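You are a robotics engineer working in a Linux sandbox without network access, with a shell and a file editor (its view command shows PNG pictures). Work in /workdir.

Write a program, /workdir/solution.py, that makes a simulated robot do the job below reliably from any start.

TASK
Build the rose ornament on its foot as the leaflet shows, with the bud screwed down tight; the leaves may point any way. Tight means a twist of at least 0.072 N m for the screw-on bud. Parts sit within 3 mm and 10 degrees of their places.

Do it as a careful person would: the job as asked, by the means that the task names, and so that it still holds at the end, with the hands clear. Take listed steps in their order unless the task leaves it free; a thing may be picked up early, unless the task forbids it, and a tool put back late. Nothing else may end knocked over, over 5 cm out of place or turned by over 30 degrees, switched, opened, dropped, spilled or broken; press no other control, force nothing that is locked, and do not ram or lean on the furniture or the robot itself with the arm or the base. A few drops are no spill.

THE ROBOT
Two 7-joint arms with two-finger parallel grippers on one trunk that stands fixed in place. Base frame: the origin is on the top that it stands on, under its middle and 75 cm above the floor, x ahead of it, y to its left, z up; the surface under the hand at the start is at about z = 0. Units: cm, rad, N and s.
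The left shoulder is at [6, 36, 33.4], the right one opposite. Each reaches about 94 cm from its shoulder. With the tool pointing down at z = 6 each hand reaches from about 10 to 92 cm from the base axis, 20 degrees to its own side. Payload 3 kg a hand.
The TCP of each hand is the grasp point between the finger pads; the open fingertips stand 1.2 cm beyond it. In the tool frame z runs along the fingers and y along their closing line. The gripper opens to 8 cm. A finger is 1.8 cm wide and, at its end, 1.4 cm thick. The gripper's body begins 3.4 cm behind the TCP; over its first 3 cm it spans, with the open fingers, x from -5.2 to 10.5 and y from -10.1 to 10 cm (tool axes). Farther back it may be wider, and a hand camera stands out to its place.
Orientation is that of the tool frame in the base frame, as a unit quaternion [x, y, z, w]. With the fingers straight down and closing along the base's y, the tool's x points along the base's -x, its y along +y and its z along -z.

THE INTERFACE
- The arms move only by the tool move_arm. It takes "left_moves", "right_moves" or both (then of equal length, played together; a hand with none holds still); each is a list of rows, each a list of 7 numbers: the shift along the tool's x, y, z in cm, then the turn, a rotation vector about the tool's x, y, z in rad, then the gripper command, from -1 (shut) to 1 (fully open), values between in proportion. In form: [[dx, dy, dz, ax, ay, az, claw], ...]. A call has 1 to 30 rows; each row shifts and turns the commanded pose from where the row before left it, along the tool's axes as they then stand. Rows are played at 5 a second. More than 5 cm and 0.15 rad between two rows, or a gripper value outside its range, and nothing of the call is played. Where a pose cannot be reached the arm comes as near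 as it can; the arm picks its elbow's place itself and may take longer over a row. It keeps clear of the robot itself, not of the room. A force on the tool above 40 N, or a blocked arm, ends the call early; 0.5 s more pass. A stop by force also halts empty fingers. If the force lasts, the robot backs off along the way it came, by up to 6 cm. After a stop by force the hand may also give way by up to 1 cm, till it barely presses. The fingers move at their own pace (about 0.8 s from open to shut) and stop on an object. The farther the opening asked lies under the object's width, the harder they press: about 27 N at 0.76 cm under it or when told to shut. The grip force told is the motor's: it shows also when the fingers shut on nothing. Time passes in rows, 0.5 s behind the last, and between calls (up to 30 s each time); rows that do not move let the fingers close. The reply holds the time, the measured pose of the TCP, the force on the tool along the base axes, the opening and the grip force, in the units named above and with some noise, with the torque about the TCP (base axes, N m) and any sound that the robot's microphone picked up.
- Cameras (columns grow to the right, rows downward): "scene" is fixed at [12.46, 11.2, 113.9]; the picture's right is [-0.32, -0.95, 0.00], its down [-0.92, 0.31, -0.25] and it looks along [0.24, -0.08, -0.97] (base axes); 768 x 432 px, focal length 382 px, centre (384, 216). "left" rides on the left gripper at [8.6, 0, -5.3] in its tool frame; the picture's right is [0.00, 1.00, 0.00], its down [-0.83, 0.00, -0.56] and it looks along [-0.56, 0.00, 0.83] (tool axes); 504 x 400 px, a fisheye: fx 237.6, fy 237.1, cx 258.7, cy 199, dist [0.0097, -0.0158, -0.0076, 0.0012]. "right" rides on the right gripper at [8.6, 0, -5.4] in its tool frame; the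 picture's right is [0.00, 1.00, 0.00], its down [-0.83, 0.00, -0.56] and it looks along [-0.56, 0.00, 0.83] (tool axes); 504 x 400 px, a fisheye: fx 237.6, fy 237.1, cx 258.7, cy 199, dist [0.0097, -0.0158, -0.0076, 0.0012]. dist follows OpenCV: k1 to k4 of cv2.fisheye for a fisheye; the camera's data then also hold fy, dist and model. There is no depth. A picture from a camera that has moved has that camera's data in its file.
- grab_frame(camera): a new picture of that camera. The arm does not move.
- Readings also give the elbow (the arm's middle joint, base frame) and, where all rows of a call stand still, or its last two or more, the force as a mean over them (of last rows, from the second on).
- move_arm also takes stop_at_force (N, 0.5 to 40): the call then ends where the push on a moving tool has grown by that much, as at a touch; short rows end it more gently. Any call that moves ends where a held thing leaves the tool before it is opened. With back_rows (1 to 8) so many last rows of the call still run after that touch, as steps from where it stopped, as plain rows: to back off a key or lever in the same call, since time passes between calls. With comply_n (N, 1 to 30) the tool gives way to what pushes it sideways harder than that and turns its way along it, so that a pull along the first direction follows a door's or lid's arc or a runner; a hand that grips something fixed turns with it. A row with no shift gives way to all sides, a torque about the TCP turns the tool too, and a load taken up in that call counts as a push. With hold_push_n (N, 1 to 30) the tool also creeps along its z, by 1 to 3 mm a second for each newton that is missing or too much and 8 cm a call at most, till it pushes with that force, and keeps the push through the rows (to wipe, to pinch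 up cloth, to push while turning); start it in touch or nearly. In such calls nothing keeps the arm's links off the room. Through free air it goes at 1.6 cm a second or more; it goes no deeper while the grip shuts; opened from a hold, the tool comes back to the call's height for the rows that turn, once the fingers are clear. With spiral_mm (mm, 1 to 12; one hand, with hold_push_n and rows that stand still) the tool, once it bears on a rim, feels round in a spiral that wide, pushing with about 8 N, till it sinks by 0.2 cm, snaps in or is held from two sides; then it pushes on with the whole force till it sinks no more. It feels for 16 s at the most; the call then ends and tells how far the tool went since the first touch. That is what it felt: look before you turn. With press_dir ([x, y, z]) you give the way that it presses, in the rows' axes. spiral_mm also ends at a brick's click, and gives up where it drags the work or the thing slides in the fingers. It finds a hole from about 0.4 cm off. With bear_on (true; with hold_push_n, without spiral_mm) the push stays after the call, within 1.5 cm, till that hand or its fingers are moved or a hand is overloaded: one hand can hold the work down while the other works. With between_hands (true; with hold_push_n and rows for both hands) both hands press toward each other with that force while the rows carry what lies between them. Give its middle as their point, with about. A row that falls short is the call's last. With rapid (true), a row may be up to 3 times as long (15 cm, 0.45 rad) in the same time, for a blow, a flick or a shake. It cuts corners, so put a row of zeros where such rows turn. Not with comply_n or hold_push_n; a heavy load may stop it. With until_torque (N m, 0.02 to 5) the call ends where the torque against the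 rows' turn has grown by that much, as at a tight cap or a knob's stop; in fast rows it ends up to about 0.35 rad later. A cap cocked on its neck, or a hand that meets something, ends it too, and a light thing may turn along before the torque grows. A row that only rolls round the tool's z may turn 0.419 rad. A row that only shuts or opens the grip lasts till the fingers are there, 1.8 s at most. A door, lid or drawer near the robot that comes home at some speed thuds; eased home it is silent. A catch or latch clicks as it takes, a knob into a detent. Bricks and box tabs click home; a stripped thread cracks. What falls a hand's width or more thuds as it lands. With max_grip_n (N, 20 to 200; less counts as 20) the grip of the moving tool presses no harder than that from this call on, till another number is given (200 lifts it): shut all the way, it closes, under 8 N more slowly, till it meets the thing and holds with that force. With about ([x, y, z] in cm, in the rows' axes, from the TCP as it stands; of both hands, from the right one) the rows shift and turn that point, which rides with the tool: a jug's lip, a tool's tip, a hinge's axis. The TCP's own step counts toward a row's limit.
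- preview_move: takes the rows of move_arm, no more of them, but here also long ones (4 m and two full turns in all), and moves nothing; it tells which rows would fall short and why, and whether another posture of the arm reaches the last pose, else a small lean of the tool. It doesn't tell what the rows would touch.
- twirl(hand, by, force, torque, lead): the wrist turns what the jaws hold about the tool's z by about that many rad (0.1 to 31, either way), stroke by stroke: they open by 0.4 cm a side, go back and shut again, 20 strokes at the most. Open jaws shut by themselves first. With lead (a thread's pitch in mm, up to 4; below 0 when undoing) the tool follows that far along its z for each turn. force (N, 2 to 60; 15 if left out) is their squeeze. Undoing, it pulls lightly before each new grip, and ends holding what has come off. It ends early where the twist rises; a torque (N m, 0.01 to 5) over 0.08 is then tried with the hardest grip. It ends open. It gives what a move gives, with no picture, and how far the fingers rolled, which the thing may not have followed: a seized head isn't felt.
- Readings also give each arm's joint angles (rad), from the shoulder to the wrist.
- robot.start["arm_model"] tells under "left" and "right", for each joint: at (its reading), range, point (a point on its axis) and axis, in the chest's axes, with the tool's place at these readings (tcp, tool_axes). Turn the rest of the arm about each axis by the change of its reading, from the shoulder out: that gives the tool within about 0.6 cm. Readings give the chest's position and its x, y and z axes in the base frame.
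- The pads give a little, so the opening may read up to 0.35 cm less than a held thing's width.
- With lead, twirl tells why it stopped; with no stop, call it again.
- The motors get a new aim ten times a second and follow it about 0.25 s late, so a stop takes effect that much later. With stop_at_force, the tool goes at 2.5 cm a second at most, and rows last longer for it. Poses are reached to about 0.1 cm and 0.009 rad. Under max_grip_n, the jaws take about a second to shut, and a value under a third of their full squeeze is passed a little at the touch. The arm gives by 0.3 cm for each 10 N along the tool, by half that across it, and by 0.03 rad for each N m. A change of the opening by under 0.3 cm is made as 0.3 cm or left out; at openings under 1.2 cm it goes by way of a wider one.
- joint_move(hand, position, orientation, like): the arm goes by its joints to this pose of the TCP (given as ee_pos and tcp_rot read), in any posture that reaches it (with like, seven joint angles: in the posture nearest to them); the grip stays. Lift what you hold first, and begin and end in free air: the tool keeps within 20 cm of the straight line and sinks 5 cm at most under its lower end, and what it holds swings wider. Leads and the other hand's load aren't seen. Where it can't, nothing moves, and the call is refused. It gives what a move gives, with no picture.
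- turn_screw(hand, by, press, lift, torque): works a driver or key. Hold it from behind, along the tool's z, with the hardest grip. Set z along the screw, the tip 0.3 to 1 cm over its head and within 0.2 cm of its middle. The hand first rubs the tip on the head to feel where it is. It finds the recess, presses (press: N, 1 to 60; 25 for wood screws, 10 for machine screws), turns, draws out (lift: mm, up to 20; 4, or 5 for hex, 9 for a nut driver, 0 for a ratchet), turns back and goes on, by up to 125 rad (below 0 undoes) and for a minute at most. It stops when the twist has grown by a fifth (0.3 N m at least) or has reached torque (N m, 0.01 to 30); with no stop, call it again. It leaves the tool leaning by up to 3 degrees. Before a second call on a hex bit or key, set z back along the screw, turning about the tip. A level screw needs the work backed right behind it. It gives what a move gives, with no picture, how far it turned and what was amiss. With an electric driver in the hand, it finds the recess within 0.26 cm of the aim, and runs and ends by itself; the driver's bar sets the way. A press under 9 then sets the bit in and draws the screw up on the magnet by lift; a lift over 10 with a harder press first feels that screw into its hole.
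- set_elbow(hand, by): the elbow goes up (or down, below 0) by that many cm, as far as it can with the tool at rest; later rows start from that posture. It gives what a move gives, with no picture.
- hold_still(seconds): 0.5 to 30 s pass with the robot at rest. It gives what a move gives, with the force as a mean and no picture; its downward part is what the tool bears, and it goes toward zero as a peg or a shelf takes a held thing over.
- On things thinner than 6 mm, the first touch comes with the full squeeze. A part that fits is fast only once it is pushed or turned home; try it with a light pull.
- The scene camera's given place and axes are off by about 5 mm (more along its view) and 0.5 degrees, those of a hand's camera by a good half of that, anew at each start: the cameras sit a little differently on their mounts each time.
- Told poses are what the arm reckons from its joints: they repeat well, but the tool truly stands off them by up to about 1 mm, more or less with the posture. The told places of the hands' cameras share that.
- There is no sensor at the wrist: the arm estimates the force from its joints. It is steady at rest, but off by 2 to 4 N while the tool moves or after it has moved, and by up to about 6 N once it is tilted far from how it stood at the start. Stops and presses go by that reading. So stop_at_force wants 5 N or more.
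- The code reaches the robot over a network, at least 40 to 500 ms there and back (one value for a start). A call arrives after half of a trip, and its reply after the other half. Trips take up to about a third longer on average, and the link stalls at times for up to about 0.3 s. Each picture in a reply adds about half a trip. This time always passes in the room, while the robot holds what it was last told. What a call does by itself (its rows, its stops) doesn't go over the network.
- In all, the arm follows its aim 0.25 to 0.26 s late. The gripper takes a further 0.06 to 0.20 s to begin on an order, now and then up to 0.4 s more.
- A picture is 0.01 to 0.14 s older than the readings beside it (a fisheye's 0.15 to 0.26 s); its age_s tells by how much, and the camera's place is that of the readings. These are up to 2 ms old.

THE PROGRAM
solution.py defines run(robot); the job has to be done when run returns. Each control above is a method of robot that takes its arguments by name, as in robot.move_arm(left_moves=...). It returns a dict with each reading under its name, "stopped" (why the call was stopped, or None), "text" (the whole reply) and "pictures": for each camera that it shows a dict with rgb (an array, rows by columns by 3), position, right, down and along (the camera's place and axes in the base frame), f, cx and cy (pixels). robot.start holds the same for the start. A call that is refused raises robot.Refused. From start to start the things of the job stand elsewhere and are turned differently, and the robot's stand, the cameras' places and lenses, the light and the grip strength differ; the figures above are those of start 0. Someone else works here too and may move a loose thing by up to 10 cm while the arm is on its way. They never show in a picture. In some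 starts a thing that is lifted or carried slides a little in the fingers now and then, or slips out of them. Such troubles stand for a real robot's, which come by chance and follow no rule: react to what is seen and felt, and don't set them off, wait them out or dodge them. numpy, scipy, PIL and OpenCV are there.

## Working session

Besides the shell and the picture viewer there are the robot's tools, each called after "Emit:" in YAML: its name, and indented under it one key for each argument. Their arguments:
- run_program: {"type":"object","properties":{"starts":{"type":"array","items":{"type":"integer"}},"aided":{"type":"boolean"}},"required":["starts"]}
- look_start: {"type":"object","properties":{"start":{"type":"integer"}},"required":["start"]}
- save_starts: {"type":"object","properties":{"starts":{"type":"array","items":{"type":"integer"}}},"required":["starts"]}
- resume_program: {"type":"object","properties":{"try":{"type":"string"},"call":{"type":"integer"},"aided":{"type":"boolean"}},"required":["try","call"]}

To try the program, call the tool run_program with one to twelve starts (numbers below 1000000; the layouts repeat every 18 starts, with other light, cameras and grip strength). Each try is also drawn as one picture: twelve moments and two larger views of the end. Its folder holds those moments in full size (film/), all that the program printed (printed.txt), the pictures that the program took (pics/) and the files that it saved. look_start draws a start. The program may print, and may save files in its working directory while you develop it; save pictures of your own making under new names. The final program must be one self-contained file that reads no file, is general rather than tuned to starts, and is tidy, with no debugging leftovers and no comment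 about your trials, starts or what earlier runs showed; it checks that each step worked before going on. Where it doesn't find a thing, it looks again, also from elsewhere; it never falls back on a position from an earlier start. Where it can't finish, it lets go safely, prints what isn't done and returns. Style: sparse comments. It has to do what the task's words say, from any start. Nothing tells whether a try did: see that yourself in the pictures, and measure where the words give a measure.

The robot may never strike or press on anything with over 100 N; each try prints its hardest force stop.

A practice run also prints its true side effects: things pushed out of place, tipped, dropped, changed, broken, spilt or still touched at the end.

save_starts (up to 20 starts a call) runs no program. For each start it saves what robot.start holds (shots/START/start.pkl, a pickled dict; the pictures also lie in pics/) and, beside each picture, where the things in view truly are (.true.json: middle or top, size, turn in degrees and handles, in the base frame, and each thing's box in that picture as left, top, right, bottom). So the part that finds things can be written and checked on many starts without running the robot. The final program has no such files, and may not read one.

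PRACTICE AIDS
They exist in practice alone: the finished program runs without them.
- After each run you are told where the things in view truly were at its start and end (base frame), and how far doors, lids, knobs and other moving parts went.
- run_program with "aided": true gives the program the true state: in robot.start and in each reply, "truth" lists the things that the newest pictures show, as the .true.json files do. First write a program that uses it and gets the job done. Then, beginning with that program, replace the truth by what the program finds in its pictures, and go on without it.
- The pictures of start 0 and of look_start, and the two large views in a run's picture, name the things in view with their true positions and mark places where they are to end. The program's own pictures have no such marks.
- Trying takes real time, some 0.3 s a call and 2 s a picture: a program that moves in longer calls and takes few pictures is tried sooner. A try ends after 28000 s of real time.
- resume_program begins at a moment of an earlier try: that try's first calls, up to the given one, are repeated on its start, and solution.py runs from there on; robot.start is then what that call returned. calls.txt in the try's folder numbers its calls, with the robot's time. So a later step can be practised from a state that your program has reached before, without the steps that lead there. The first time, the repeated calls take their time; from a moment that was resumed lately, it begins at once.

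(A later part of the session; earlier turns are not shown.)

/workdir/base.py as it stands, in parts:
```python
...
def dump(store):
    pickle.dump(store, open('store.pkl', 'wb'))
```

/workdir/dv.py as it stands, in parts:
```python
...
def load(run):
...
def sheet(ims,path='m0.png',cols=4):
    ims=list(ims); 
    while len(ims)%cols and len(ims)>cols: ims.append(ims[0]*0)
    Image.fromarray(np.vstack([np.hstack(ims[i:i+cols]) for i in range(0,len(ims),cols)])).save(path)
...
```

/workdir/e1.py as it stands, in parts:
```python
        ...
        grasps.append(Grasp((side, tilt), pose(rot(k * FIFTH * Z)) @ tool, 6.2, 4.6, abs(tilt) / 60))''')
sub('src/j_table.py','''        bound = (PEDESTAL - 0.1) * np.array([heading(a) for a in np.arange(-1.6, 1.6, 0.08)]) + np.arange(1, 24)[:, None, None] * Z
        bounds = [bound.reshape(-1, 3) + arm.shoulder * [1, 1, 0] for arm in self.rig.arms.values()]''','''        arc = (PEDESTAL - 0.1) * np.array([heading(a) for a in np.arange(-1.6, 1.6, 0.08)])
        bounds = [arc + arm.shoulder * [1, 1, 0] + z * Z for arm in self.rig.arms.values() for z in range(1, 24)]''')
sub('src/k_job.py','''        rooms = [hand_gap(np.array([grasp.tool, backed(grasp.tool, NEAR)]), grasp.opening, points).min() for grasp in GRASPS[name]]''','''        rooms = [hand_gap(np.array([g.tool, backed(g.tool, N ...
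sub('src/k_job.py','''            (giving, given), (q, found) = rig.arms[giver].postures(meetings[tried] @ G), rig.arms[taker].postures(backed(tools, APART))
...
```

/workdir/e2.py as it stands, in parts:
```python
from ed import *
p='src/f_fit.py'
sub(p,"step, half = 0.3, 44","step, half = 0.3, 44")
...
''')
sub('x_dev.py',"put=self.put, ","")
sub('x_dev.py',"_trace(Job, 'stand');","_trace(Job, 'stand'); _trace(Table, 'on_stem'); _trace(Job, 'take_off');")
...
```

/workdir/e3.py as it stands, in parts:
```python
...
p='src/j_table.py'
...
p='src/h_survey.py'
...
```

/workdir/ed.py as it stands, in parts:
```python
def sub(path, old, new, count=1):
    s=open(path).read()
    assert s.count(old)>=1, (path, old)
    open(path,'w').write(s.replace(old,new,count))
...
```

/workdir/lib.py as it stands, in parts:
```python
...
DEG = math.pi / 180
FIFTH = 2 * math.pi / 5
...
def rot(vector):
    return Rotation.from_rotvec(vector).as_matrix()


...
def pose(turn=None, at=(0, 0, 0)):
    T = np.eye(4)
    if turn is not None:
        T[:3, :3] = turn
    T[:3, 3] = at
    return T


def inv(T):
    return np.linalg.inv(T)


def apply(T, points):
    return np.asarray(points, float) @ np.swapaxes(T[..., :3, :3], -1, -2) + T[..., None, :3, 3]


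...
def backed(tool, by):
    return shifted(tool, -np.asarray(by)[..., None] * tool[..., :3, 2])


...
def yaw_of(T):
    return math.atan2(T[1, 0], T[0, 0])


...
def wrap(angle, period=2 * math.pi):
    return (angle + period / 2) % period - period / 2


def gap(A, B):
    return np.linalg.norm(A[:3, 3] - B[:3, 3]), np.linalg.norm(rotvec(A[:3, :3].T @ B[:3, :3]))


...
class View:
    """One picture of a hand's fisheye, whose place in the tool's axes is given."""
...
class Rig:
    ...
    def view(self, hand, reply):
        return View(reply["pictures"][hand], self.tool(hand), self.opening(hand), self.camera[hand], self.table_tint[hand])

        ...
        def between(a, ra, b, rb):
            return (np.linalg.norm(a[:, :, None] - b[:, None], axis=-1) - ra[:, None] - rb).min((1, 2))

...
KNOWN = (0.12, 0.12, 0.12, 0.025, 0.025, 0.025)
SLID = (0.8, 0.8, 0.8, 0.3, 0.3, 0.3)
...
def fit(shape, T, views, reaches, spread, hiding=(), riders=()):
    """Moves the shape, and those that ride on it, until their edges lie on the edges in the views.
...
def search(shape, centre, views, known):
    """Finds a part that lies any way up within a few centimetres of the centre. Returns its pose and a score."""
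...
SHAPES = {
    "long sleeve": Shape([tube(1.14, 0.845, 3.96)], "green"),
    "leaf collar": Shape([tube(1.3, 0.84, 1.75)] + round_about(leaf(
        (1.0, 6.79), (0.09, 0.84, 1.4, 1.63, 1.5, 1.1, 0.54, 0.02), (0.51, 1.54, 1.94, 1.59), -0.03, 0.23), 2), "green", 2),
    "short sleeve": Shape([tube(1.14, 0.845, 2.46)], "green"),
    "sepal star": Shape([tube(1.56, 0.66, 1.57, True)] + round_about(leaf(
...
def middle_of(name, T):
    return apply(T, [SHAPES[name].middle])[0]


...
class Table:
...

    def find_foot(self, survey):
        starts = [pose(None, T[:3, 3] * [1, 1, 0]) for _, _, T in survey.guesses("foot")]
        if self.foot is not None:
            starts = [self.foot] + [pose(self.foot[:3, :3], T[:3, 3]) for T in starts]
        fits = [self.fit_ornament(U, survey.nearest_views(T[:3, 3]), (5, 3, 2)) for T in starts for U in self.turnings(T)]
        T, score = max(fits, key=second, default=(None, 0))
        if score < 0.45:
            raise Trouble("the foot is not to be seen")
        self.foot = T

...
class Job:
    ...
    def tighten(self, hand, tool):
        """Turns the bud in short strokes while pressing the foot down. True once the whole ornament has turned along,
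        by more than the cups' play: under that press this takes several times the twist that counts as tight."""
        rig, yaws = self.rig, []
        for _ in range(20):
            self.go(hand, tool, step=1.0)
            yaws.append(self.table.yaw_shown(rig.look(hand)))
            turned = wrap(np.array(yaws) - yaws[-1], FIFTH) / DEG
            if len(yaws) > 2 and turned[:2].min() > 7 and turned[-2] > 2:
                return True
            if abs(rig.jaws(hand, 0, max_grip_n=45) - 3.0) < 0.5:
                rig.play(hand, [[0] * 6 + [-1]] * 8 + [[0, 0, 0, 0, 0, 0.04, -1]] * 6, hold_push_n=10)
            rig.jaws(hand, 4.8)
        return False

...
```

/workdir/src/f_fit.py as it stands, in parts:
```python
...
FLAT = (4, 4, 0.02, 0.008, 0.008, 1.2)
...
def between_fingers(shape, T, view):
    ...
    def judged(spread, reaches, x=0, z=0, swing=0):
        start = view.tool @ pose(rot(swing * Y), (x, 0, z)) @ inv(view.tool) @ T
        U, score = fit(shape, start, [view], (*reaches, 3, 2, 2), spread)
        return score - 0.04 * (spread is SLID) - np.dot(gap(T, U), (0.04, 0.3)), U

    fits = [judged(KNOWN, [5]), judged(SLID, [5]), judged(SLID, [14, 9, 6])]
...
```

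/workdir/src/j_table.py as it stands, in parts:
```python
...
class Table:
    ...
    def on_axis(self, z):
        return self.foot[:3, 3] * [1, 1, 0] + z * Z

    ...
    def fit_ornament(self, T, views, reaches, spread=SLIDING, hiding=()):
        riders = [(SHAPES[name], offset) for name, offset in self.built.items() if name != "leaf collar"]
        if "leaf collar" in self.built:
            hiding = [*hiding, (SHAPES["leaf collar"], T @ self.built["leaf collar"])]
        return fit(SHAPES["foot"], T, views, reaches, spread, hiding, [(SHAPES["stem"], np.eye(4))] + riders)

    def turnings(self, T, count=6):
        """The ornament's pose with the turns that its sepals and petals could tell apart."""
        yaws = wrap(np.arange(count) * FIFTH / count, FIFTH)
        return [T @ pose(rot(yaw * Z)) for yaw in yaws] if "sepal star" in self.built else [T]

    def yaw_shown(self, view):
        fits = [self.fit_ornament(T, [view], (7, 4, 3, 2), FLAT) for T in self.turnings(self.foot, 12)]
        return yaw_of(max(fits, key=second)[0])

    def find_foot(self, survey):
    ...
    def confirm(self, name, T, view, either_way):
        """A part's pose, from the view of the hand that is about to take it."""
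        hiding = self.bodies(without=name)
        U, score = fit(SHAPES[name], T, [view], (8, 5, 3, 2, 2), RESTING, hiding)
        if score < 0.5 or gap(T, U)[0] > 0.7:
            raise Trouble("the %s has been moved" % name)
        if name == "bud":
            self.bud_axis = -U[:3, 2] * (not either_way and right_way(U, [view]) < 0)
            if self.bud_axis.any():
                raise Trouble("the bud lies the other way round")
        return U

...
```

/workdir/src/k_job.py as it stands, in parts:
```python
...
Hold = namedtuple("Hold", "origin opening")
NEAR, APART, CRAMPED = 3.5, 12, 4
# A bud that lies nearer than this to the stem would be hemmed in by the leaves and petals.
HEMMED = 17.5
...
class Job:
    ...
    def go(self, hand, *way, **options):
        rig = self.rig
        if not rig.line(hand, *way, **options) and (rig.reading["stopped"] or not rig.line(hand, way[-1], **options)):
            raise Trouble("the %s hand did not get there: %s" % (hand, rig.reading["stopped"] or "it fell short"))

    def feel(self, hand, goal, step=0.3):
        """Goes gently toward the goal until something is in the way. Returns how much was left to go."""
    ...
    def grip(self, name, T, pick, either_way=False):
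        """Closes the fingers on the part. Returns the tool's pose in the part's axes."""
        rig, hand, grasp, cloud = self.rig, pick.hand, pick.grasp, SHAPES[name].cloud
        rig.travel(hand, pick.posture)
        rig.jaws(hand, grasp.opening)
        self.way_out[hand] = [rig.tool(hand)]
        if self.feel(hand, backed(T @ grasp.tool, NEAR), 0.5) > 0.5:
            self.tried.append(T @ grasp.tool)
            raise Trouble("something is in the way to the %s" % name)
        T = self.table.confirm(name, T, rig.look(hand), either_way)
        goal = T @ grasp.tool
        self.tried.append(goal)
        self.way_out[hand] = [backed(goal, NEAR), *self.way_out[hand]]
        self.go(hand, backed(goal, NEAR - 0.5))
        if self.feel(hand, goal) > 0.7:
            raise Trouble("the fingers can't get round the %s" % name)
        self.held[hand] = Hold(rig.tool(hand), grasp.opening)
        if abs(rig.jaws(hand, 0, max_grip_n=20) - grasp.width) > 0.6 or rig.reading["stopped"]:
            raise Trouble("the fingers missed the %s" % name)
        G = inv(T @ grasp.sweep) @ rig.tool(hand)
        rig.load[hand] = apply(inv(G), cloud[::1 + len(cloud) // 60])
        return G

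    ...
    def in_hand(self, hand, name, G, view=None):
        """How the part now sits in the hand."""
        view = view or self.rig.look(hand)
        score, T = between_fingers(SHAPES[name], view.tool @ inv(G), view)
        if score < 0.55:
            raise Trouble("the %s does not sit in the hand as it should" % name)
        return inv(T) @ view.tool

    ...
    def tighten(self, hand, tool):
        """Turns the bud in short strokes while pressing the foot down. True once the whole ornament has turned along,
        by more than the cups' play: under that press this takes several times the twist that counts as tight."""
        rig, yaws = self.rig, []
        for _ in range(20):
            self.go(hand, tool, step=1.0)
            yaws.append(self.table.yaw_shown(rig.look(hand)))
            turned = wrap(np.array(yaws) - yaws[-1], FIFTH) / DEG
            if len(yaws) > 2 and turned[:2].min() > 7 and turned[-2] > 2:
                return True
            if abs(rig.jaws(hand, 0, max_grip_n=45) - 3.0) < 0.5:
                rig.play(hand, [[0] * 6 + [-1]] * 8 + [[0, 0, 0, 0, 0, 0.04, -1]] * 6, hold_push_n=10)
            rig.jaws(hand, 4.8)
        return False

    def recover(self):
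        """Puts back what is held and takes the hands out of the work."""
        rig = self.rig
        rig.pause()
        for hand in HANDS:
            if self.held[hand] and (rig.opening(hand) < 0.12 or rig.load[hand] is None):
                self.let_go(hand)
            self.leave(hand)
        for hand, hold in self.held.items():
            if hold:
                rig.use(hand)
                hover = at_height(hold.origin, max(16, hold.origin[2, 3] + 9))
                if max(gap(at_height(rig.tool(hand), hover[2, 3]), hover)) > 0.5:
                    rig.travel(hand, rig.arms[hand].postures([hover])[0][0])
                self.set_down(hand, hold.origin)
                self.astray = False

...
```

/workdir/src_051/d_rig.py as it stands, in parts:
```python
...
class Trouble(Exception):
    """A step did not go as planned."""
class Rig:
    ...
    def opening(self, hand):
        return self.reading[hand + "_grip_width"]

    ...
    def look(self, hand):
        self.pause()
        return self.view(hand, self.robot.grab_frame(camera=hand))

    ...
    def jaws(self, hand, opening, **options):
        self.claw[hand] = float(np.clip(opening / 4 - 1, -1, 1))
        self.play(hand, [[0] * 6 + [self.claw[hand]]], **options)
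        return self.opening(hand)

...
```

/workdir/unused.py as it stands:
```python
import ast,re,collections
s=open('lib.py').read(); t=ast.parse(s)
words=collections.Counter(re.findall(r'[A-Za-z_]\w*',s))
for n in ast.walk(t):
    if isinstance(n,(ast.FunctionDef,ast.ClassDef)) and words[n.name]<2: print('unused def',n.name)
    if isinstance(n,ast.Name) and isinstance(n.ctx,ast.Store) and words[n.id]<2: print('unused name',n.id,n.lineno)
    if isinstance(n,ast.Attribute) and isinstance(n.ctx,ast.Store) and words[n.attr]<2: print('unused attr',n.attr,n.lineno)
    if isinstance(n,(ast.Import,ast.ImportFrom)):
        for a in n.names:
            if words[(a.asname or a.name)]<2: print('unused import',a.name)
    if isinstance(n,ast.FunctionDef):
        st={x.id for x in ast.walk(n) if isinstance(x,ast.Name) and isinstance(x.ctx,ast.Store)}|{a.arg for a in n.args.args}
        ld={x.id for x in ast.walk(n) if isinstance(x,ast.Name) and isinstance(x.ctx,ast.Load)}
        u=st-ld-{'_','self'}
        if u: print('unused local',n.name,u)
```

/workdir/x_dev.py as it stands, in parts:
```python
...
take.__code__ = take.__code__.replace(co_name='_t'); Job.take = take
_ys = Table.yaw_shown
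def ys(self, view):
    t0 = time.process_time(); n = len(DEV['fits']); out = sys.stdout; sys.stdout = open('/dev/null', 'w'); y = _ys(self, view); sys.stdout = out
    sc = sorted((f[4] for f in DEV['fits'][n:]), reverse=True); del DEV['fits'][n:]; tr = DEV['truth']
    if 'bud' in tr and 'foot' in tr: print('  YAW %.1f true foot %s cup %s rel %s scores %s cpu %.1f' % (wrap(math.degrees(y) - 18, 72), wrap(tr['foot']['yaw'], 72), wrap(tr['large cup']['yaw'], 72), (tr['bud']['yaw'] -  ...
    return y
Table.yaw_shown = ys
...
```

View /workdir/m0.png

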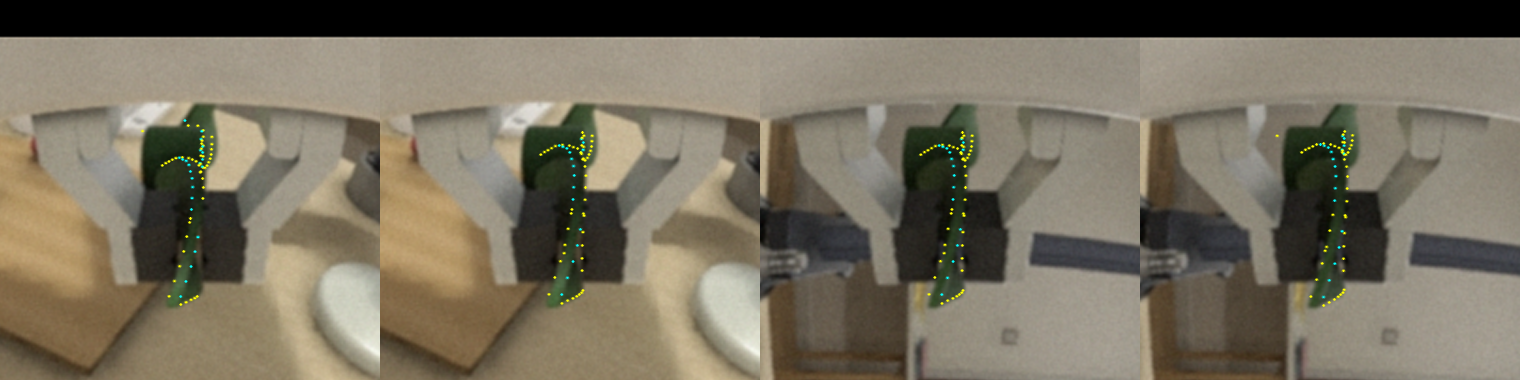

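```bash
cd /workdir; sed -n '/^def finger_boxes/,/^def told_pose/p;/    def sees/,/    def mask/p' lib.py; ls runs | awk -F_ '{print $1}' | uniq -c | tail -22; for f in t8*.py t9*.py; do echo $f $(grep -c between_fingers $f); done | grep -v " 0"; du -sh runs; df -h /workdir | tail -1
```

```text
def finger_boxes(opening):
    boxes = []
    for half, inner, outer, back, front in FINGER:
        boxes.append([[-half, opening / 2 + inner, back], [half, opening / 2 + outer, front]])
        boxes.append([[-half, -opening / 2 - outer, back], [half, -opening / 2 - inner, front]])
    return np.array(boxes)


def told_pose(picture):
    def sees(self, points, margin=0.12):
        """Which points are in the picture and not behind the camera's own hand."""
        back = inv(self.tool)
        eye, local = apply(back, [self.eye])[0], apply(back, points)
        boxes = np.concatenate([finger_boxes(self.opening), [[[-3.2, -10.3, -12], [2.2, 10.3, -3.6]]]])
        way = local - eye
        way[np.abs(way) < 1e-9] = 1e-9
        a = (boxes[:, 0] - margin - eye) / way[:, None]
        b = (boxes[:, 1] + margin - eye) / way[:, None]
        enter, leave = np.minimum(a, b).max(-1), np.maximum(a, b).min(-1)
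        return self.framed(self.project(points)) & ~((enter < leave) & (enter < 1) & (leave > 0)).any(1)

    def mask(self, colour):
      8 032
      6 033
      1 034
      1 035
      1 036
      1 037
      1 038
      1 039
      6 040
     12 041
      1 042
      4 043
      1 044
      4 045
      1 046
      1 047
     12 048
     12 049
      1 050
      8 051
      8 052
     12 053
15G	runs
/dev/vda        252G   16G   66G  20% /
```

```bash
cd /workdir; grep -n -B2 -A4 "^FINGER" lib.py; export OMP_NUM_THREADS=1; cat > t101.py <<'E'
# collect in-hand cases: (run, name, G0, [views], [truth centres])
import re,os
from dv import *
cases=[]
for d in sorted(glob.glob('runs/04[189]_*')+glob.glob('runs/05[13]_*')):
    if not os.path.exists(d+'/dev.pkl'): continue
    V,F=load(d.split('/')[1]); L=open(d+'/log.txt').read().split('\n')
    for k,l in enumerate(L):
        m=re.match(r'\s+fit#(\d+) confirm<grip (.*) v\[(\d+)\]',l)
        if not m: continue
        n,name,vi=int(m[1]),m[2],int(m[3])
        take=[x for x in L[max(0,k-4):k] if x.startswith('take')]
        if not take or 'sweep 0.0/0.00' not in take[-1]: continue
        g=[re.search(r'jaws<grip<take \[([^\]]*)\]',x) for x in L[k+1:k+5]]; g=[x for x in g if x]
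        if not g or vi+1>=len(V) or not V[vi+1]['who'].startswith('in_hand<take'): continue
        tool=V[vi+1]['view'].tool.copy(); tool[:3,3]=[float(x) for x in g[0][1].split()]
        G=inv(F[n][2])@tool; seq=[]
        for i in range(vi+1,min(vi+4,len(V))):
            if not V[i]['who'].startswith(('in_hand<take','sight','in_hand<shift')) or V[i]['hand']!=V[vi]['hand']: break
            v=V[i]['view']; seq.append((i,{k:x for k,x in v.__dict__.items() if k not in('smooth','_masks')},V[i]['truth'].get(name)))
        cases.append((d[5:],name,take[-1].split('sweep')[0].split('kind')[1].strip(),G,seq))
pickle.dump(cases,open('hand_cases.pkl','wb')); print(len(cases),Counter(c[1] for c in cases))
E
python3 t101.py
```

```text
245-
246-# A finger as boxes: half its width, then from and to outward of the pad's face, then from and to along the tool.
247:FINGER = np.array([[0.9, 0.0, 1.45, -0.8, 1.2], [1.0, 0.6, 2.2, -1.8, -0.6], [1.05, 1.2, 2.65, -3.5, -1.6],
248-                   [1.05, 0.0, 2.65, -4.5, -3.0]])
249-
250-
251-def finger_boxes(opening):
94 Counter({'bud': 17, 'leaf collar': 12, 'long sleeve': 11, 'sepal star': 11, 'large cup': 11, 'medium cup': 11, 'small cup': 11, 'short sleeve': 10})
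```

```bash
cd /workdir; for r in 041 048 049 051 052; do f=$(ls -d runs/${r}_* | head -1); grep -A3 -m1 "^take leaf" $f/log.txt | cut -c1-150; done; python3 - <<'E'
from dv import *
V,F=load('049_start'+sorted(glob.glob('runs/049_*'))[0].split('start')[1]); print([d['who'] for d in V[10:26]])
E
```

```text
take leaf collar: left kind (1.5, 0) sweep 0.0/0.00 lift [ 0.   0.  10.1] q [ 1.04  0.34 -0.    2.09  0.    0.71 -1.97]
   fit#13 confirm<grip leaf collar v[24] 0.91 moved 0.05/0.1 err [-0.05  0.01 -0.01] tilt 0/0
  call 123 move_arm play<jaws<grip<take [ 35.73 -14.51   2.31] F[0.6, 0.0, -0.4] M[-0.03, 0.22, 0.03] w2.46  []
   fit#14 fit_ornament<foot_shift foot v[26] 0.83 moved 0.13/0.0 err [ 0.05  0.11 -0.  ] tilt 0/0 dyaw -1
take leaf collar: right kind (2.0, 45) sweep 0.0/0.00 lift [ 0.   0.  10.1] q [ 0.65 -0.18 -0.    2.82  0.19  1.28  0.13]
   fit#14 confirm<grip leaf collar v[24] 0.89 moved 0.08/0.2 err [ 0.01  0.01 -0.01] tilt 0/0
  call 133 move_arm play<jaws<grip<take [ 17.99 -22.25   2.89] F[0.8, -0.8, -0.2] M[-0.06, -0.15, -0.15] w2.52  []
   fit#15 fit_ornament<foot_shift foot v[26] 0.84 moved 0.17/0.0 err [ 0.13  0.02 -0.  ] tilt 0/0 dyaw 0
take leaf collar: right kind (1.5, 0) sweep 0.0/0.00 lift [ 0.   0.  10.1] q [ 0.62 -0.2  -0.    2.83  0.    0.52  0.49]
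   fit#13 confirm<grip leaf collar v[24] 0.92 moved 0.07/0.4 err [-0.04 -0.01 -0.01] tilt 0/0
  call 129 move_arm play<jaws<grip<take [ 35.72 -14.55   2.4 ] F[0.3, 0.3, 1.4] M[0.1, 0.15, 0.04] w2.46  []
   fit#14 fit_ornament<foot_shift foot v[26] 0.86 moved 0.10/0.0 err [ 0.06  0.01 -0.  ] tilt 0/0 dyaw -1
take leaf collar: left kind (1.6, 25) sweep 0.0/0.00 lift [ 8.94  1.06 10.1 ] q [1.11 0.49 0.   1.81 0.2  1.25 0.37]
   fit#10 confirm<grip leaf collar v[19] 0.89 moved 0.07/0.1 err [-0.01 -0.04 -0.  ] tilt 0/0
  call 98 move_arm play<jaws<grip<take [ 18.3  -16.38   2.66] F[-2.7, -0.2, 2.0] M[-0.15, -0.34, -0.24] w2.45  []
   fit#11 fit_ornament<foot_shift foot v[21] 0.68 moved 0.03/0.0 err [ 0.06 -0.04  0.  ] tilt 0/0 dyaw -2
take leaf collar: left kind (1.6, 25) sweep 0.0/0.00 lift [ 8.94  1.05 10.1 ] q [1.11 0.49 0.   1.81 0.2  1.25 0.37]
   fit#10 confirm<grip leaf collar v[19] 0.91 moved 0.04/0.1 err [-0.03 -0.06 -0.01] tilt 0/0
  call 96 move_arm play<jaws<grip<take [ 18.22 -16.33   2.67] F[-2.1, -0.1, 2.2] M[-0.29, -0.32, -0.17] w2.45  []
   fit#11 fit_ornament<foot_shift foot v[21] 0.69 moved 0.02/0.0 err [ 0.03 -0.    0.  ] tilt 0/0 dyaw -1
['glance<measure_foot<survey', 'glance<inspect<step', 'glance<inspect<step', 'grip<take<shift', 'take<shift<step', 'shift<step<run', 'glance<inspect<add', 'glance<inspect<add', 'grip<take<add', 'take<add<step', 'sight<sight<put_on', 'glance<on_stem<add', 'glance<inspect<add', 'glance<inspect<add', 'grip<take<add', 'take<add<step']
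```

```bash
cd /workdir; export OMP_NUM_THREADS=1; sed -i "s/startswith('in_hand<take')/startswith(('in_hand<take','take<'))/; s/startswith(('in_hand<take','sight','in_hand<shift'))/startswith(('in_hand<take','take<','sight','in_hand<shift','shift<'))/; s/04\[189\]_/04[01389]_/; s/05\[13\]_/05[123]_/" t101.py; python3 t101.py
cat > t102.py <<'E'
import sys
from dv import *
import lib
cases=pickle.load(open('hand_cases.pkl','rb'))
def mk(d):
    v=View.__new__(View); v.__dict__.update(d); v.smooth=cv2.GaussianBlur(v.rgb.astype(np.float32),(0,0),0.6); v._masks={}; return v
def centre(name,T,t):
    sh=SHAPES[name]; c=middle_of(name,T)
    if sh.fold==5 and t['tilt']<8:
        R=rot(t['yaw']*DEG*Z); p=apply(T,sh.points)@R; c=R@((p.min(0)+p.max(0))/2)
    return c
def variant(hc,far=0.04):
    def bf(shape,T,view):
        def judged(spread, reaches, x=0, z=0, swing=0):
            start = view.tool @ pose(rot(swing * Y), (x, 0, z)) @ inv(view.tool) @ T
            U, score = fit(shape, start, [view], (*reaches, 3, 2, 2), spread)
            return score - 0.04 * (spread is SLID) - hc*(spread is not SLID and bool(x or z or swing)) - np.dot(gap(T, U), (far, 0.3)), U
        fits = [judged(KNOWN, [5]), judged(SLID, [5]), judged(SLID, [14, 9, 6])]
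        if max(map(first, fits)) < 0.76:
            fits += [judged(KNOWN, [4], swing=swing) for swing in np.linspace(-0.33, 0.33, 12)]
            fits += [judged(KNOWN, [4], x, z) for x, z in itertools.product(np.linspace(-0.6, 0.6, 5), repeat=2)]
        if max(map(first, fits)) < 0.7:
            fits += [judged(SLID, [9, 5], *slip) for slip in itertools.product((0, -0.6, 0.6, -1.2, 1.2), (0, -0.8, 0.8, -1.6, 1.6), (0, -0.2, 0.2))]
        return max(fits, key=first)
    return bf
def evaluate(bf,sel=None):
    out=[]
    for run,name,kind,G,seq in cases:
        if sel and name not in sel: continue
        G0=G; row=[]
        for i,d,t in seq:
            v=mk(d); s,T=bf(SHAPES[name],v.tool@inv(G),v)
            if t is None or s<0.55: row.append((i,s,None,None)); break
            G=inv(T)@v.tool
            row.append((i,s,(centre(name,T,t)-t['centre'])@v.tool[:3,:3],(centre(name,v.tool@inv(G0),t)-t['centre'])@v.tool[:3,:3]))
        out.append((run,name,kind,row))
    return out
if __name__=='__main__':
    pickle.dump(evaluate(variant(float(sys.argv[1]),float(sys.argv[2]))),open('hand_%s_%s.pkl'%tuple(sys.argv[1:3]),'wb'))
E
(time python3 t102.py 0 0.04) 2>&1 | grep real & python3 t102.py 0.04 0.04; wait
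```

```text
655 Counter({'bud': 144, 'medium cup': 81, 'leaf collar': 77, 'large cup': 75, 'long sleeve': 74, 'small cup': 71, 'sepal star': 70, 'short sleeve': 63})
real	2m23.002s
```

```bash
cd /workdir; cat > t103.py <<'E'
import pickle,sys,numpy as np
np.set_printoptions(precision=2,suppress=True)
R=[pickle.load(open(f,'rb')) for f in sys.argv[1:]]
bad=[0]*len(R)
for rows in zip(*R):
    es=[(None if r[3][-1][2] is None else np.linalg.norm(r[3][-1][2])) for r in rows]
    for k,e in enumerate(es): bad[k]+= e is not None and e>0.35
    if any(e is None or e>0.35 for e in es):
        r=rows[0]; print(r[0],r[1],r[2],'v%d'%r[3][-1][0],'prior',r[3][-1][3],'|',' | '.join('%.2f %s'%(x[3][-1][1],x[3][-1][2]) for x in rows))
print(bad,len(R[0]))
E
python3 t103.py hand_0_0.04.pkl hand_0.04_0.04.pkl
```

```text
049_start162 small cup (1, 0) v57 prior None | 0.38 None | 0.37 None
049_start162 bud (4.5, 70) v85 prior [ 7.48 -0.01 -4.9 ] | 0.60 [ 7.89  0.   -5.01] | 0.58 [ 7.87  0.03 -5.03]
049_start163 bud (4.5, 70) v91 prior [  8.33   2.14 -10.11] | 0.68 [ 8.21  2.09 -9.92] | 0.68 [ 8.21  2.09 -9.92]
049_start164 long sleeve (3.0, -25) v21 prior None | 0.31 None | 0.31 None
049_start164 leaf collar (1.9, -25) v65 prior None | 0.52 None | 0.48 None
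049_start165 medium cup (1, 0) v67 prior None | 0.42 None | 0.38 None
049_start165 small cup (-1, 0) v88 prior None | 0.34 None | 0.32 None
049_start165 bud (4.5, 70) v108 prior [ 23.18 -11.95 -24.13] | 0.58 [ 23.36 -11.9  -23.48] | 0.58 [ 24.25 -11.89 -24.84]
049_start166 small cup (1, 0) v71 prior None | 0.31 None | 0.27 None
049_start166 bud (4.5, 70) v109 prior [  8.45  -2.21 -10.43] | 0.59 [  8.45  -2.27 -10.49] | 0.59 [  8.45  -2.27 -10.49]
049_start167 bud (4.5, 70) v84 prior [ 6.53 -0.94 -8.53] | 0.62 [ 6.53 -1.03 -8.52] | 0.62 [ 6.53 -1.03 -8.52]
049_start168 sepal star (1, 0) v48 prior None | 0.35 None | 0.35 None
049_start168 large cup (-1, 0) v69 prior None | 0.32 None | 0.31 None
049_start168 medium cup (1, -18) v98 prior None | 0.36 None | 0.32 None
049_start169 medium cup (1, 0) v46 prior None | 0.34 None | 0.34 None
049_start169 small cup (-1, 18) v69 prior None | 0.26 None | 0.25 None
049_start169 bud (4.5, 70) v92 prior None | 0.53 None | 0.53 None
049_start170 small cup (-1, -18) v63 prior None | 0.39 None | 0.35 None
049_start171 bud (4.5, 70) v77 prior None | 0.53 None | 0.53 None
049_start172 large cup (1, 0) v67 prior None | 0.31 None | 0.29 None
049_start173 medium cup (-1, 0) v47 prior None | 0.41 None | 0.41 None
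051_start174 bud (2.4, 130) v119 prior None | 0.53 None | 0.53 None
051_start175 large cup (-1, 0) v61 prior [-0.01  0.32 -0.95] | 0.80 [ 0.2   0.25 -0.28] | 0.80 [ 0.2   0.25 -0.28]
053_start201 leaf collar (1, -1, 0) v21 prior [-0.03  0.15 -0.05] | 0.72 [ 0.59  0.11 -0.76] | 0.71 [-0.05 -0.04 -0.05]
[np.int64(7), np.int64(6)] 655
```

```bash
cd /workdir; cat > t104.py <<'E'
from dv import *
ims=[]
for run,i in (('049_start162',85),('049_start163',91),('049_start165',108),('049_start166',109),('049_start167',84),('051_start174',119)):
    V,F=load(run); ims.append(cv2.resize(V[i]['view'].rgb,(504,400))); print(run,V[i]['who'],V[i]['view'].opening)
sheet(ims,cols=3)
E
python3 t104.py
```

```text
049_start162 sight<put_on<add 6.03
049_start163 sight<put_on<add 6.03
049_start165 sight<put_on<add 6.03
049_start166 sight<put_on<add 5.95
049_start167 sight<put_on<add 6.04
051_start174 take<shift<take_off 3.17
```

View /workdir/m0.png

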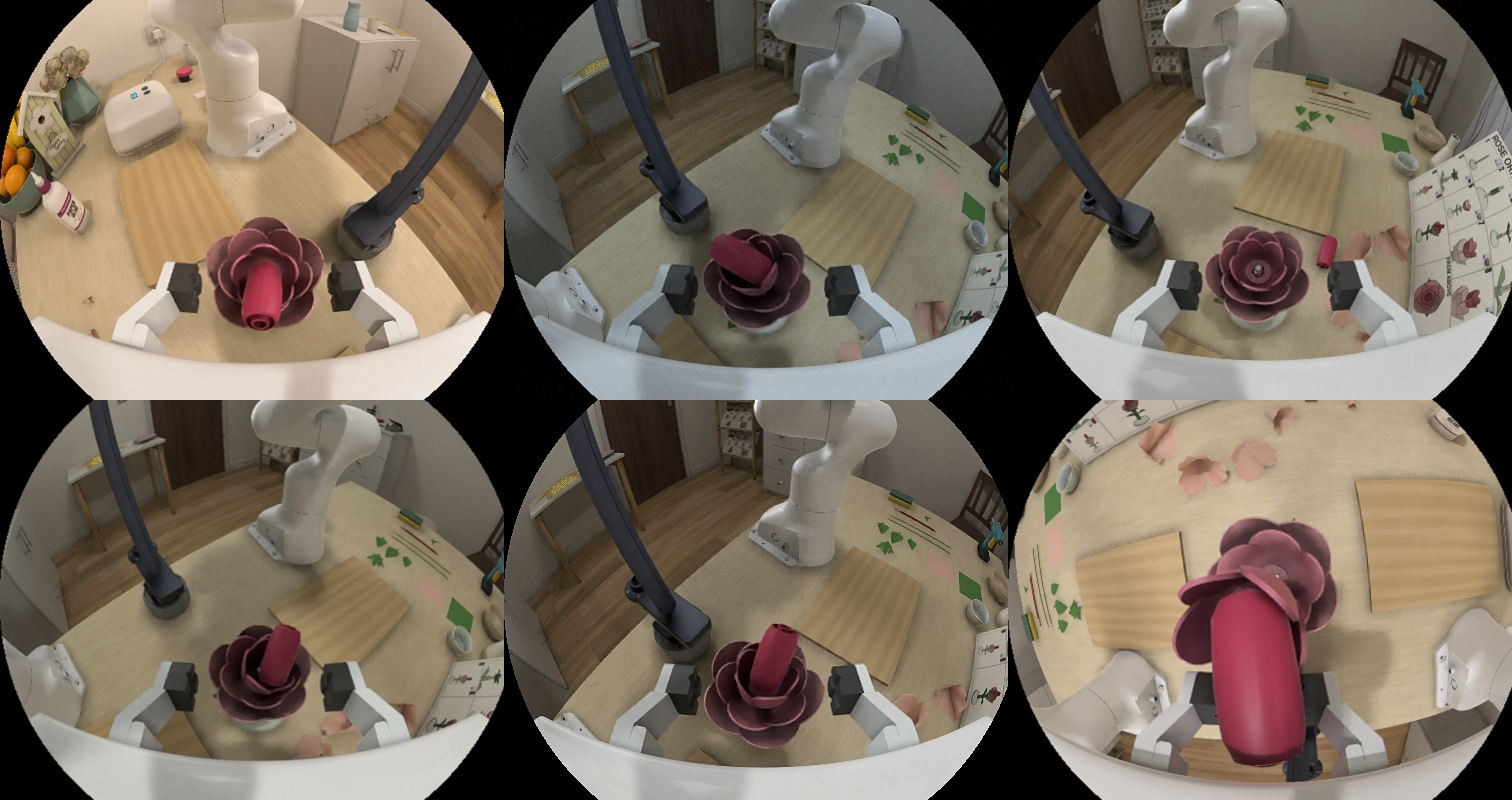

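```bash
cd /workdir; cp -r src src_053; python3 - <<'E'
from ed import *
sub('src/f_fit.py','''        return score - 0.04 * (spread is SLID) - np.dot(gap(T, U), (0.04, 0.3)), U
''','''        return score - 0.04 * any((spread is SLID, x, z, swing)) - np.dot(gap(T, U), (0.04, 0.3)), U
''')
sub('src/j_table.py','''    def yaw_shown(self, view):
        fits = [self.fit_ornament(T, [view], (7, 4, 3, 2), FLAT) for T in self.turnings(self.foot, 12)]
        return yaw_of(max(fits, key=second)[0])
''','''    def track_turn(self, view):
        """Follows the ornament as it turns and creeps on the table. Returns its turn."""
        T, score = max((self.fit_ornament(U, [view], (7, 4, 3, 2), FLAT) for U in self.turnings(self.foot, 12)), key=second)
        if score > 0.55 and gap(T, self.foot)[0] < 0.8:
            self.foot = pose(rot(yaw_of(T) * Z), T[:3, 3] * [1, 1, 0])
        return yaw_of(T)
''')
sub('src/j_table.py','''        if score < 0.5 or gap(T, U)[0] > 0.7:
''','''        if score < 0.5:
            U, score = fit(SHAPES[name], U, [view], (5, 3, 2, 2), KNOWN, hiding)
        if score < 0.45 or gap(T, U)[0] > 0.7:
''')
sub('src/k_job.py','''            self.go(hand, tool, step=1.0)
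            yaws.append(self.table.yaw_shown(rig.look(hand)))
''','''            self.go(hand, tool, step=1.0)
            yaws.append(self.table.track_turn(rig.look(hand)))
''')
sub('src/k_job.py','''            if abs(rig.jaws(hand, 0, max_grip_n=45) - 3.0) < 0.5:
''','''            tool = pose(tool[:3, :3], self.table.on_axis(tool[2, 3]))
            self.way_out[hand] = [backed(tool, 8)]
            self.go(hand, tool, step=1.0)
            if abs(rig.jaws(hand, 0, max_grip_n=45) - 3.0) < 0.5:
''')
sub('src/k_job.py','''        if self.feel(hand, backed(T @ grasp.tool, NEAR), 0.5) > 0.5:
            self.tried.append(T @ grasp.tool)
            raise Trouble("something is in the way to the %s" % name)
        T = self.table.confirm(name, T, rig.look(hand), either_way)
        goal = T @ grasp.tool
        self.tried.append(goal)
''','''        self.tried.append(T @ grasp.tool)
        if self.feel(hand, backed(T @ grasp.tool, NEAR), 0.5) > 0.5:
            raise Trouble("something is in the way to the %s" % name)
        T = self.table.confirm(name, T, rig.look(hand), either_way)
        goal = T @ grasp.tool
''')
sub('src/k_job.py','''        if score < 0.55:
            raise Trouble("the %s does not sit''','''        if score < 0.55 or view.opening < EMPTY:
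            raise Trouble("the %s does not sit''')
sub('src/k_job.py','rig.opening(hand) < 0.12 or','rig.opening(hand) < EMPTY or')
sub('src/k_job.py','NEAR, APART, CRAMPED = 3.5, 12, 4\n','NEAR, APART, CRAMPED, EMPTY = 3.5, 12, 4, 0.12\n')
sub('x_dev.py','Table.yaw_shown','Table.track_turn',2)
E
python3 - <<'E'
import pickle,collections
c=pickle.load(open('/workdir/hand_cases.pkl','rb')); m=collections.defaultdict(list)
for run,name,kind,G,seq in c:
    for i,d,t in seq: m[name].append(round(float(d['opening']),2))
for n,v in m.items(): print(n,sorted(v)[:14])
E
cat src/d_rig.py
```

```text
bud [2.9, 2.9, 2.98, 2.99, 3.0, 3.0, 3.0, 3.0, 3.0, 3.0, 3.0, 3.0, 3.0, 3.0]
long sleeve [2.11, 2.11, 2.15, 2.15, 2.16, 2.16, 2.16, 2.16, 2.16, 2.16, 2.16, 2.16, 2.16, 2.16]
leaf collar [0.55, 0.55, 0.55, 0.56, 0.56, 0.57, 0.57, 2.4, 2.41, 2.43, 2.43, 2.43, 2.44, 2.44]
short sleeve [2.16, 2.16, 2.16, 2.16, 2.16, 2.16, 2.16, 2.16, 2.16, 2.16, 2.16, 2.17, 2.17, 2.17]
sepal star [4.6, 4.61, 4.61, 4.61, 4.61, 4.61, 4.61, 4.61, 4.61, 4.61, 4.61, 4.62, 4.62, 4.62]
large cup [0.25, 0.34, 0.35, 0.36, 0.37, 0.38, 0.38, 0.38, 0.39, 0.4, 0.4, 0.4, 0.4, 0.41]
medium cup [0.35, 0.35, 0.36, 0.36, 0.36, 0.38, 0.38, 0.38, 0.38, 0.39, 0.39, 0.4, 0.4, 0.4]
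small cup [0.21, 0.29, 0.32, 0.32, 0.34, 0.34, 0.34, 0.34, 0.36, 0.36, 0.36, 0.36, 0.36, 0.36]


MAST = np.array([[-2 - 0.2 * z, 0, z] for z in range(4, 110, 5)])


def joint_span(a, b):
    """How far two postures are apart; the wrist's joints count less."""
    return (np.abs(a - b) * [1, 1, 1, 1, 0.7, 0.7, 0.3]).max(-1)


class Trouble(Exception):
    """A step did not go as planned."""


class Rig:
    """The robot's two arms: readings, plain moves, and planned travel among what has been seen."""

    def __init__(self, robot):
        self.robot = robot
        self.reading = robot.start
        self.arms = {hand: Arm(robot.start, hand) for hand in HANDS}
        self.claw = dict.fromkeys(HANDS, 1.0)
        self.load = dict.fromkeys(HANDS)
        self.table_tint = dict.fromkeys(HANDS)
        self.camera = {hand: inv(self.tool(hand)) @ told_pose(robot.start["pictures"][hand]) for hand in HANDS}
        self.obstacles = cKDTree([[0, 0, -50]])
        self.unreached = {hand: [] for hand in HANDS}

    def tool(self, hand):
        return pose(Rotation.from_quat(self.reading[hand + "_tcp_rot"]).as_matrix(), self.reading[hand + "_ee_pos"])

    def joints(self, hand):
        return np.array(self.reading[hand + "_joint angles"])

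    def opening(self, hand):
        return self.reading[hand + "_grip_width"]

    def view(self, hand, reply):
        return View(reply["pictures"][hand], self.tool(hand), self.opening(hand), self.camera[hand], self.table_tint[hand])

    def pause(self):
        self.reading = self.robot.hold_still(seconds=0.5)

    def look(self, hand):
        self.pause()
        return self.view(hand, self.robot.grab_frame(camera=hand))

    def calibrate(self, hand, views):
        """Learns the camera's mount and the table's colour from views with open fingers."""
        places = lattice((14, 56), (-54, 54), (0, 1), 1).reshape(-1, 3)
        self.table_tint[hand] = commonest(np.concatenate(
            [sample(tints(view.rgb), view.project(places[view.sees(places, 0.5)])) for view in views]))
        mount = mount_from_pads(views)
        self.camera[hand] = self.camera[hand] @ mount
        for view in views:
            view.T, view.table_tint = view.T @ mount, self.table_tint[hand]

    def play(self, hand, rows, **options):
        rows = [[float(v) for v in row] for row in rows]
        for i in range(0, len(rows), 30):
            self.reading = self.robot.move_arm(**{hand + "_moves": rows[i:i + 30]}, **options)
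            if self.reading["stopped"]:
                return False
        return True

    def rows(self, hand, way, step):
        here, rows = self.tool(hand), []
        for goal in way:
            far, turn = gap(here, goal)
            n = max(1, math.ceil(far / step), math.ceil(turn / min(0.14, 0.05 * step + 0.02)))
            poses = [blend(here, goal, i / n) for i in range(n + 1)]
            for a, b in zip(poses, poses[1:]):
                d = inv(a) @ b
                rows.append([*d[:3, 3], *rotvec(d[:3, :3]), self.claw[hand]])
            here = goal
        return rows

    def line(self, hand, *way, step=3.0, **options):
        """Straight through the given poses. True if the last one was reached."""
        done = self.play(hand, self.rows(hand, way, step), **options)
        far, turn = gap(self.tool(hand), way[-1])
        return done and far < 0.5 and turn < 0.05

    def jaws(self, hand, opening, **options):
        self.claw[hand] = float(np.clip(opening / 4 - 1, -1, 1))
        self.play(hand, [[0] * 6 + [self.claw[hand]]], **options)
        return self.opening(hand)

    def roll(self, hand, angle):
        """Rolls the tool about its z until the wrist's last joint reads the angle."""
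        arm = self.arms[hand]
        by = (angle - self.joints(hand)[6]) * (arm.axis[6] @ arm.tool[:3, 2])
        self.line(hand, *(self.tool(hand) @ pose(rot(share * by * Z)) for share in (0.33, 0.67, 1)))

    def clearance(self, hand, q, beside=None, near_work=False):
        """The least gap of each posture to the table, what stands on it, and the robot with its other arm beside."""
        arm, twin = self.arms[hand], self.arms[other(hand)]
        balls, radius, link = arm.balls(q), arm.radius, arm.link
        if self.load[hand] is not None and not near_work:
            load = self.load[hand]
            balls = np.concatenate([balls, apply(arm.tool_at(q), load)], 1)
            radius, link = np.append(radius, np.full(len(load), 1.0)), np.append(link, np.full(len(load), 7))

        def between(a, ra, b, rb):
            return (np.linalg.norm(a[:, :, None] - b[:, None], axis=-1) - ra[:, None] - rb).min((1, 2))

        far, near, moving = link >= 6, link <= 2, link >= 2
        others = twin.balls(self.joints(other(hand)) if beside is None else beside)
        base, links, wrist = (-1.5, 1.5, 0) if near_work else (0.5, 4.2, 3)
        gaps = [between(balls[:, far], radius[far], balls[:, near], (radius + base * (link == 0))[near])]
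        gaps.append(between(balls[:, moving], (radius + wrist * (link == 6))[moving],
                            others, twin.radius + np.where(twin.link == 0, base, links)))
        gaps.append(between(balls[:, moving], radius[moving], MAST[None], np.full(len(MAST), 5.0)))
        outer = (link >= 3) & (link < 8 - near_work)
        gaps.append((balls[:, outer, 2] - radius[outer]).min(1) - 1)
        gaps.append((self.obstacles.query(balls[:, outer], distance_upper_bound=15)[0] - radius[outer]).min(1))
        return np.min(gaps, 0)

    def working_room(self, hand, q):
        return self.clearance(hand, q, self.rest(other(hand)), near_work=True)

    def follow(self, hand, q, way):
        """The postures that the arm passes when it goes from q straight through the poses."""
        arm, passed, good = self.arms[hand], [], np.ones(len(q), bool)
        for goals in way:
            q, found = arm.solve(goals, q, rounds=7, relax=False)
            good &= found
            passed.append(q)
        return np.stack(passed, 1), good

    def stops(self, hand, ends):
        """Postures by which a way between two others may lead, and what speaks against each."""
        arm, rng = self.arms[hand], np.random.default_rng(0)
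        stops = [ends, [self.rest(hand, ends[:, 6].mean())]]
        for q, T in zip(ends, arm.tool_at(ends)):
            out = unit((T[:3, 3] - arm.shoulder) * [1, 1, 0])
            tries = np.array([shifted(T, max(4, z - T[2, 3]) * Z + r * out) for z in (20, 32, 42) for r in (-10, 0, 10)])
            stops.append(arm.solve(tries, np.tile(q, (len(tries), 1)), rounds=20, relax=False)[0])
        chance = [q + rng.normal(0, spread, (40, 7)) for q, spread in zip([*ends, ends.mean(0)], (0.2, 0.2, 0.5))]
        stops, chance = np.concatenate(stops), np.clip(np.concatenate(chance), arm.low + 0.1, arm.high - 0.1)
        return np.concatenate([stops, chance]), np.repeat([0.2, 1.0], [len(stops), len(chance)])

    def route(self, hand, goal, barred=()):
        """The stops on a short and clear way to the posture, or None."""
        ends = np.array([self.joints(hand), goal])
        spare = self.clearance(hand, ends) - 0.3

        def clear(q):
            good = self.clearance(hand, q) >= np.minimum(1.5, (spare + 4 * joint_span(q[:, None], ends)).min(1))
            return np.all([good] + [joint_span(q, middle) > reach for middle, reach in barred], 0)

        def free(a, b):
            return clear(np.linspace(a, b, 3 + int(np.abs(b - a).max() / 0.06))).all()

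        if free(*ends):
            return [goal]
        stops, cost = self.stops(hand, ends)
        good = clear(stops) | (np.arange(len(stops)) < 2)
        stops, checked = stops[good], set()
        lengths = joint_span(stops[:, None], stops) + cost[good]
        for _ in range(400):
            far, before = dijkstra(lengths, indices=0, return_predecessors=True)
            if not np.isfinite(far[1]):
                break
            way = [1]
            while way[0] != 0:
                way.insert(0, before[way[0]])
            for leg in set(zip(way, way[1:])) - checked:
                checked.add(leg)
                if not free(*stops[list(leg)]):
                    lengths[leg] = np.inf
            if np.isfinite(lengths[way[:-1], way[1:]]).all():
                return stops[way[1:]]
        return None

    def rest(self, hand, roll=None):
        return np.array([0.0, -0.7, 0, 1.8, 0, 1.4, self.joints(hand)[6] if roll is None else roll])

    def swing(self, hand, q):
        T = self.arms[hand].tool_at(q)[0]
        self.reading = self.robot.joint_move(hand=hand, position=T[:3, 3].tolist(), like=q.tolist(),
                                             orientation=Rotation.from_matrix(T[:3, :3]).as_quat().tolist())
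        if self.reading["stopped"]:
            raise Trouble("the %s arm was stopped: %s" % (hand, self.reading["stopped"]))

    def reach(self, hand, goal):
        """By the joints to a posture, on a way that is clear. False if there is none."""
        barred = []
        while len(barred) < 3 and (way := self.route(hand, goal, barred)) is not None:
            try:
                for stop in way:
                    here = self.joints(hand)
                    for q in np.linspace(here, stop, math.ceil(joint_span(here, stop) / 0.7 + 1e-6) + 1)[1:]:
                        self.swing(hand, q)
                return True
            except self.robot.Refused:
                barred.append(((self.joints(hand) + q) / 2, 0.3 * joint_span(self.joints(hand), q)))
        self.unreached[hand].append(goal)
        return False

    def travel(self, hand, goal):
        if not self.reach(hand, goal):
            raise Trouble("there is no clear way for the %s arm" % hand)

    def resting(self, hand):
        return np.abs(self.joints(hand) - self.rest(hand)).max() < 0.25

    def use(self, hand):
        """Gives this hand the room: the other one goes to rest."""
        if not self.resting(other(hand)):
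            self.travel(other(hand), self.rest(other(hand)))

    def aim(self, hand, target, eye, ahead):
        """The tool's pose with which its camera, at eye, has the target in the middle and the fingers ahead."""
        return pose(frame(np.subtract(target, eye), ahead), eye) @ inv(self.camera[hand])

    def effort(self, hand, q, least=0.5):
        """What speaks against each posture: strained joints, little room, a long way or none."""
        room = self.clearance(hand, q, self.rest(other(hand)))
        cost = self.arms[hand].strain(q) + 0.15 * joint_span(q, self.joints(hand)) + np.interp(room, (0, 3, 5.5), (1.5, 0.5, 0))
        cost += sum(4 * (joint_span(q, goal) < 0.3) for goal in self.unreached[hand])
        return np.where(room > least, cost, np.inf)
```

```bash
cd /workdir; export OMP_NUM_THREADS=1; cat runs/04[189]_*/log.txt runs/05[123]_*/log.txt | grep "  YAW" | sed 's/.*scores \[//' | awk '{print $1}' | sort -n | uniq -c | awk '{printf "%s:%s ",$2,$1}'; echo; grep -c "  YAW" runs/053_*/log.txt | tr '\n' ' '
```

```text
0.51:1 0.53:2 0.59:1 0.61:1 0.63:2 0.64:6 0.65:5 0.66:16 0.67:12 0.68:12 0.69:16 0.7:32 0.71:36 0.72:48 0.73:49 0.74:43 0.75:19 0.76:33 0.77:12 0.78:15 0.79:7 0.8:3 
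runs/053_start199/log.txt:15 runs/053_start200/log.txt:12 runs/053_start201/log.txt:11 runs/053_start202/log.txt:11 runs/053_start203/log.txt:10 runs/053_start204/log.txt:13 runs/053_start205/log.txt:11 runs/053_start206/log.txt:13 runs/053_start208/log.txt:13 runs/053_start211/log.txt:14 runs/053_start213/log.txt:10 runs/053_start215/log.txt:11 
```

```bash
cd /workdir; python3 - <<'E'
from ed import *
between('src/j_table.py','    def track_turn','    def find_foot','''    def track_turn(self, view):
        """Follows the ornament as it turns and creeps on the table. False if the view does not show it well."""
        T, score = max((self.fit_ornament(U, [view], (7, 4, 3, 2), FLAT) for U in self.turnings(self.foot, 12)), key=second)
        if shown := score > 0.55 and gap(T, self.foot)[0] < 0.8:
            self.foot = pose(rot(yaw_of(T) * Z), T[:3, 3] * [1, 1, 0])
        return shown

''')
between('src/k_job.py','        rig, yaws = self.rig, []','            if abs(rig.jaws(hand, 0, max_grip_n=45)','''        rig, table, yaws = self.rig, self.table, []
        for _ in range(25):
            self.go(hand, tool, step=1.0)
            if table.track_turn(rig.look(hand)):
                yaws.append(yaw_of(table.foot))
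                turned = wrap(np.array(yaws) - yaws[-1], FIFTH) / DEG
                if len(yaws) > 2 and turned[:2].min() > 7 and turned[-2] > 2:
                    return True
                tool = pose(tool[:3, :3], table.on_axis(tool[2, 3]))
                self.way_out[hand] = [backed(tool, 8)]
                self.go(hand, tool, step=1.0)
''')
sub('x_dev.py',"y = _ys(self, view); sys.stdout = out","ok = _ys(self, view); y = yaw_of(self.foot); sys.stdout = out")
sub('x_dev.py',"np.array(sc), time.process_time() - t0))\n    return y","np.array(sc[:3]), time.process_time() - t0), ok, 'err', self.foot[:2, 3] - tr['foot']['centre'][:2], 'foot', tr['foot']['centre'])\n    return ok")
E
./mk.sh; python3 unused.py; cat lib.py x_dev.py > solution.py; python3 -c "import solution"
```

```text
(no output)
```

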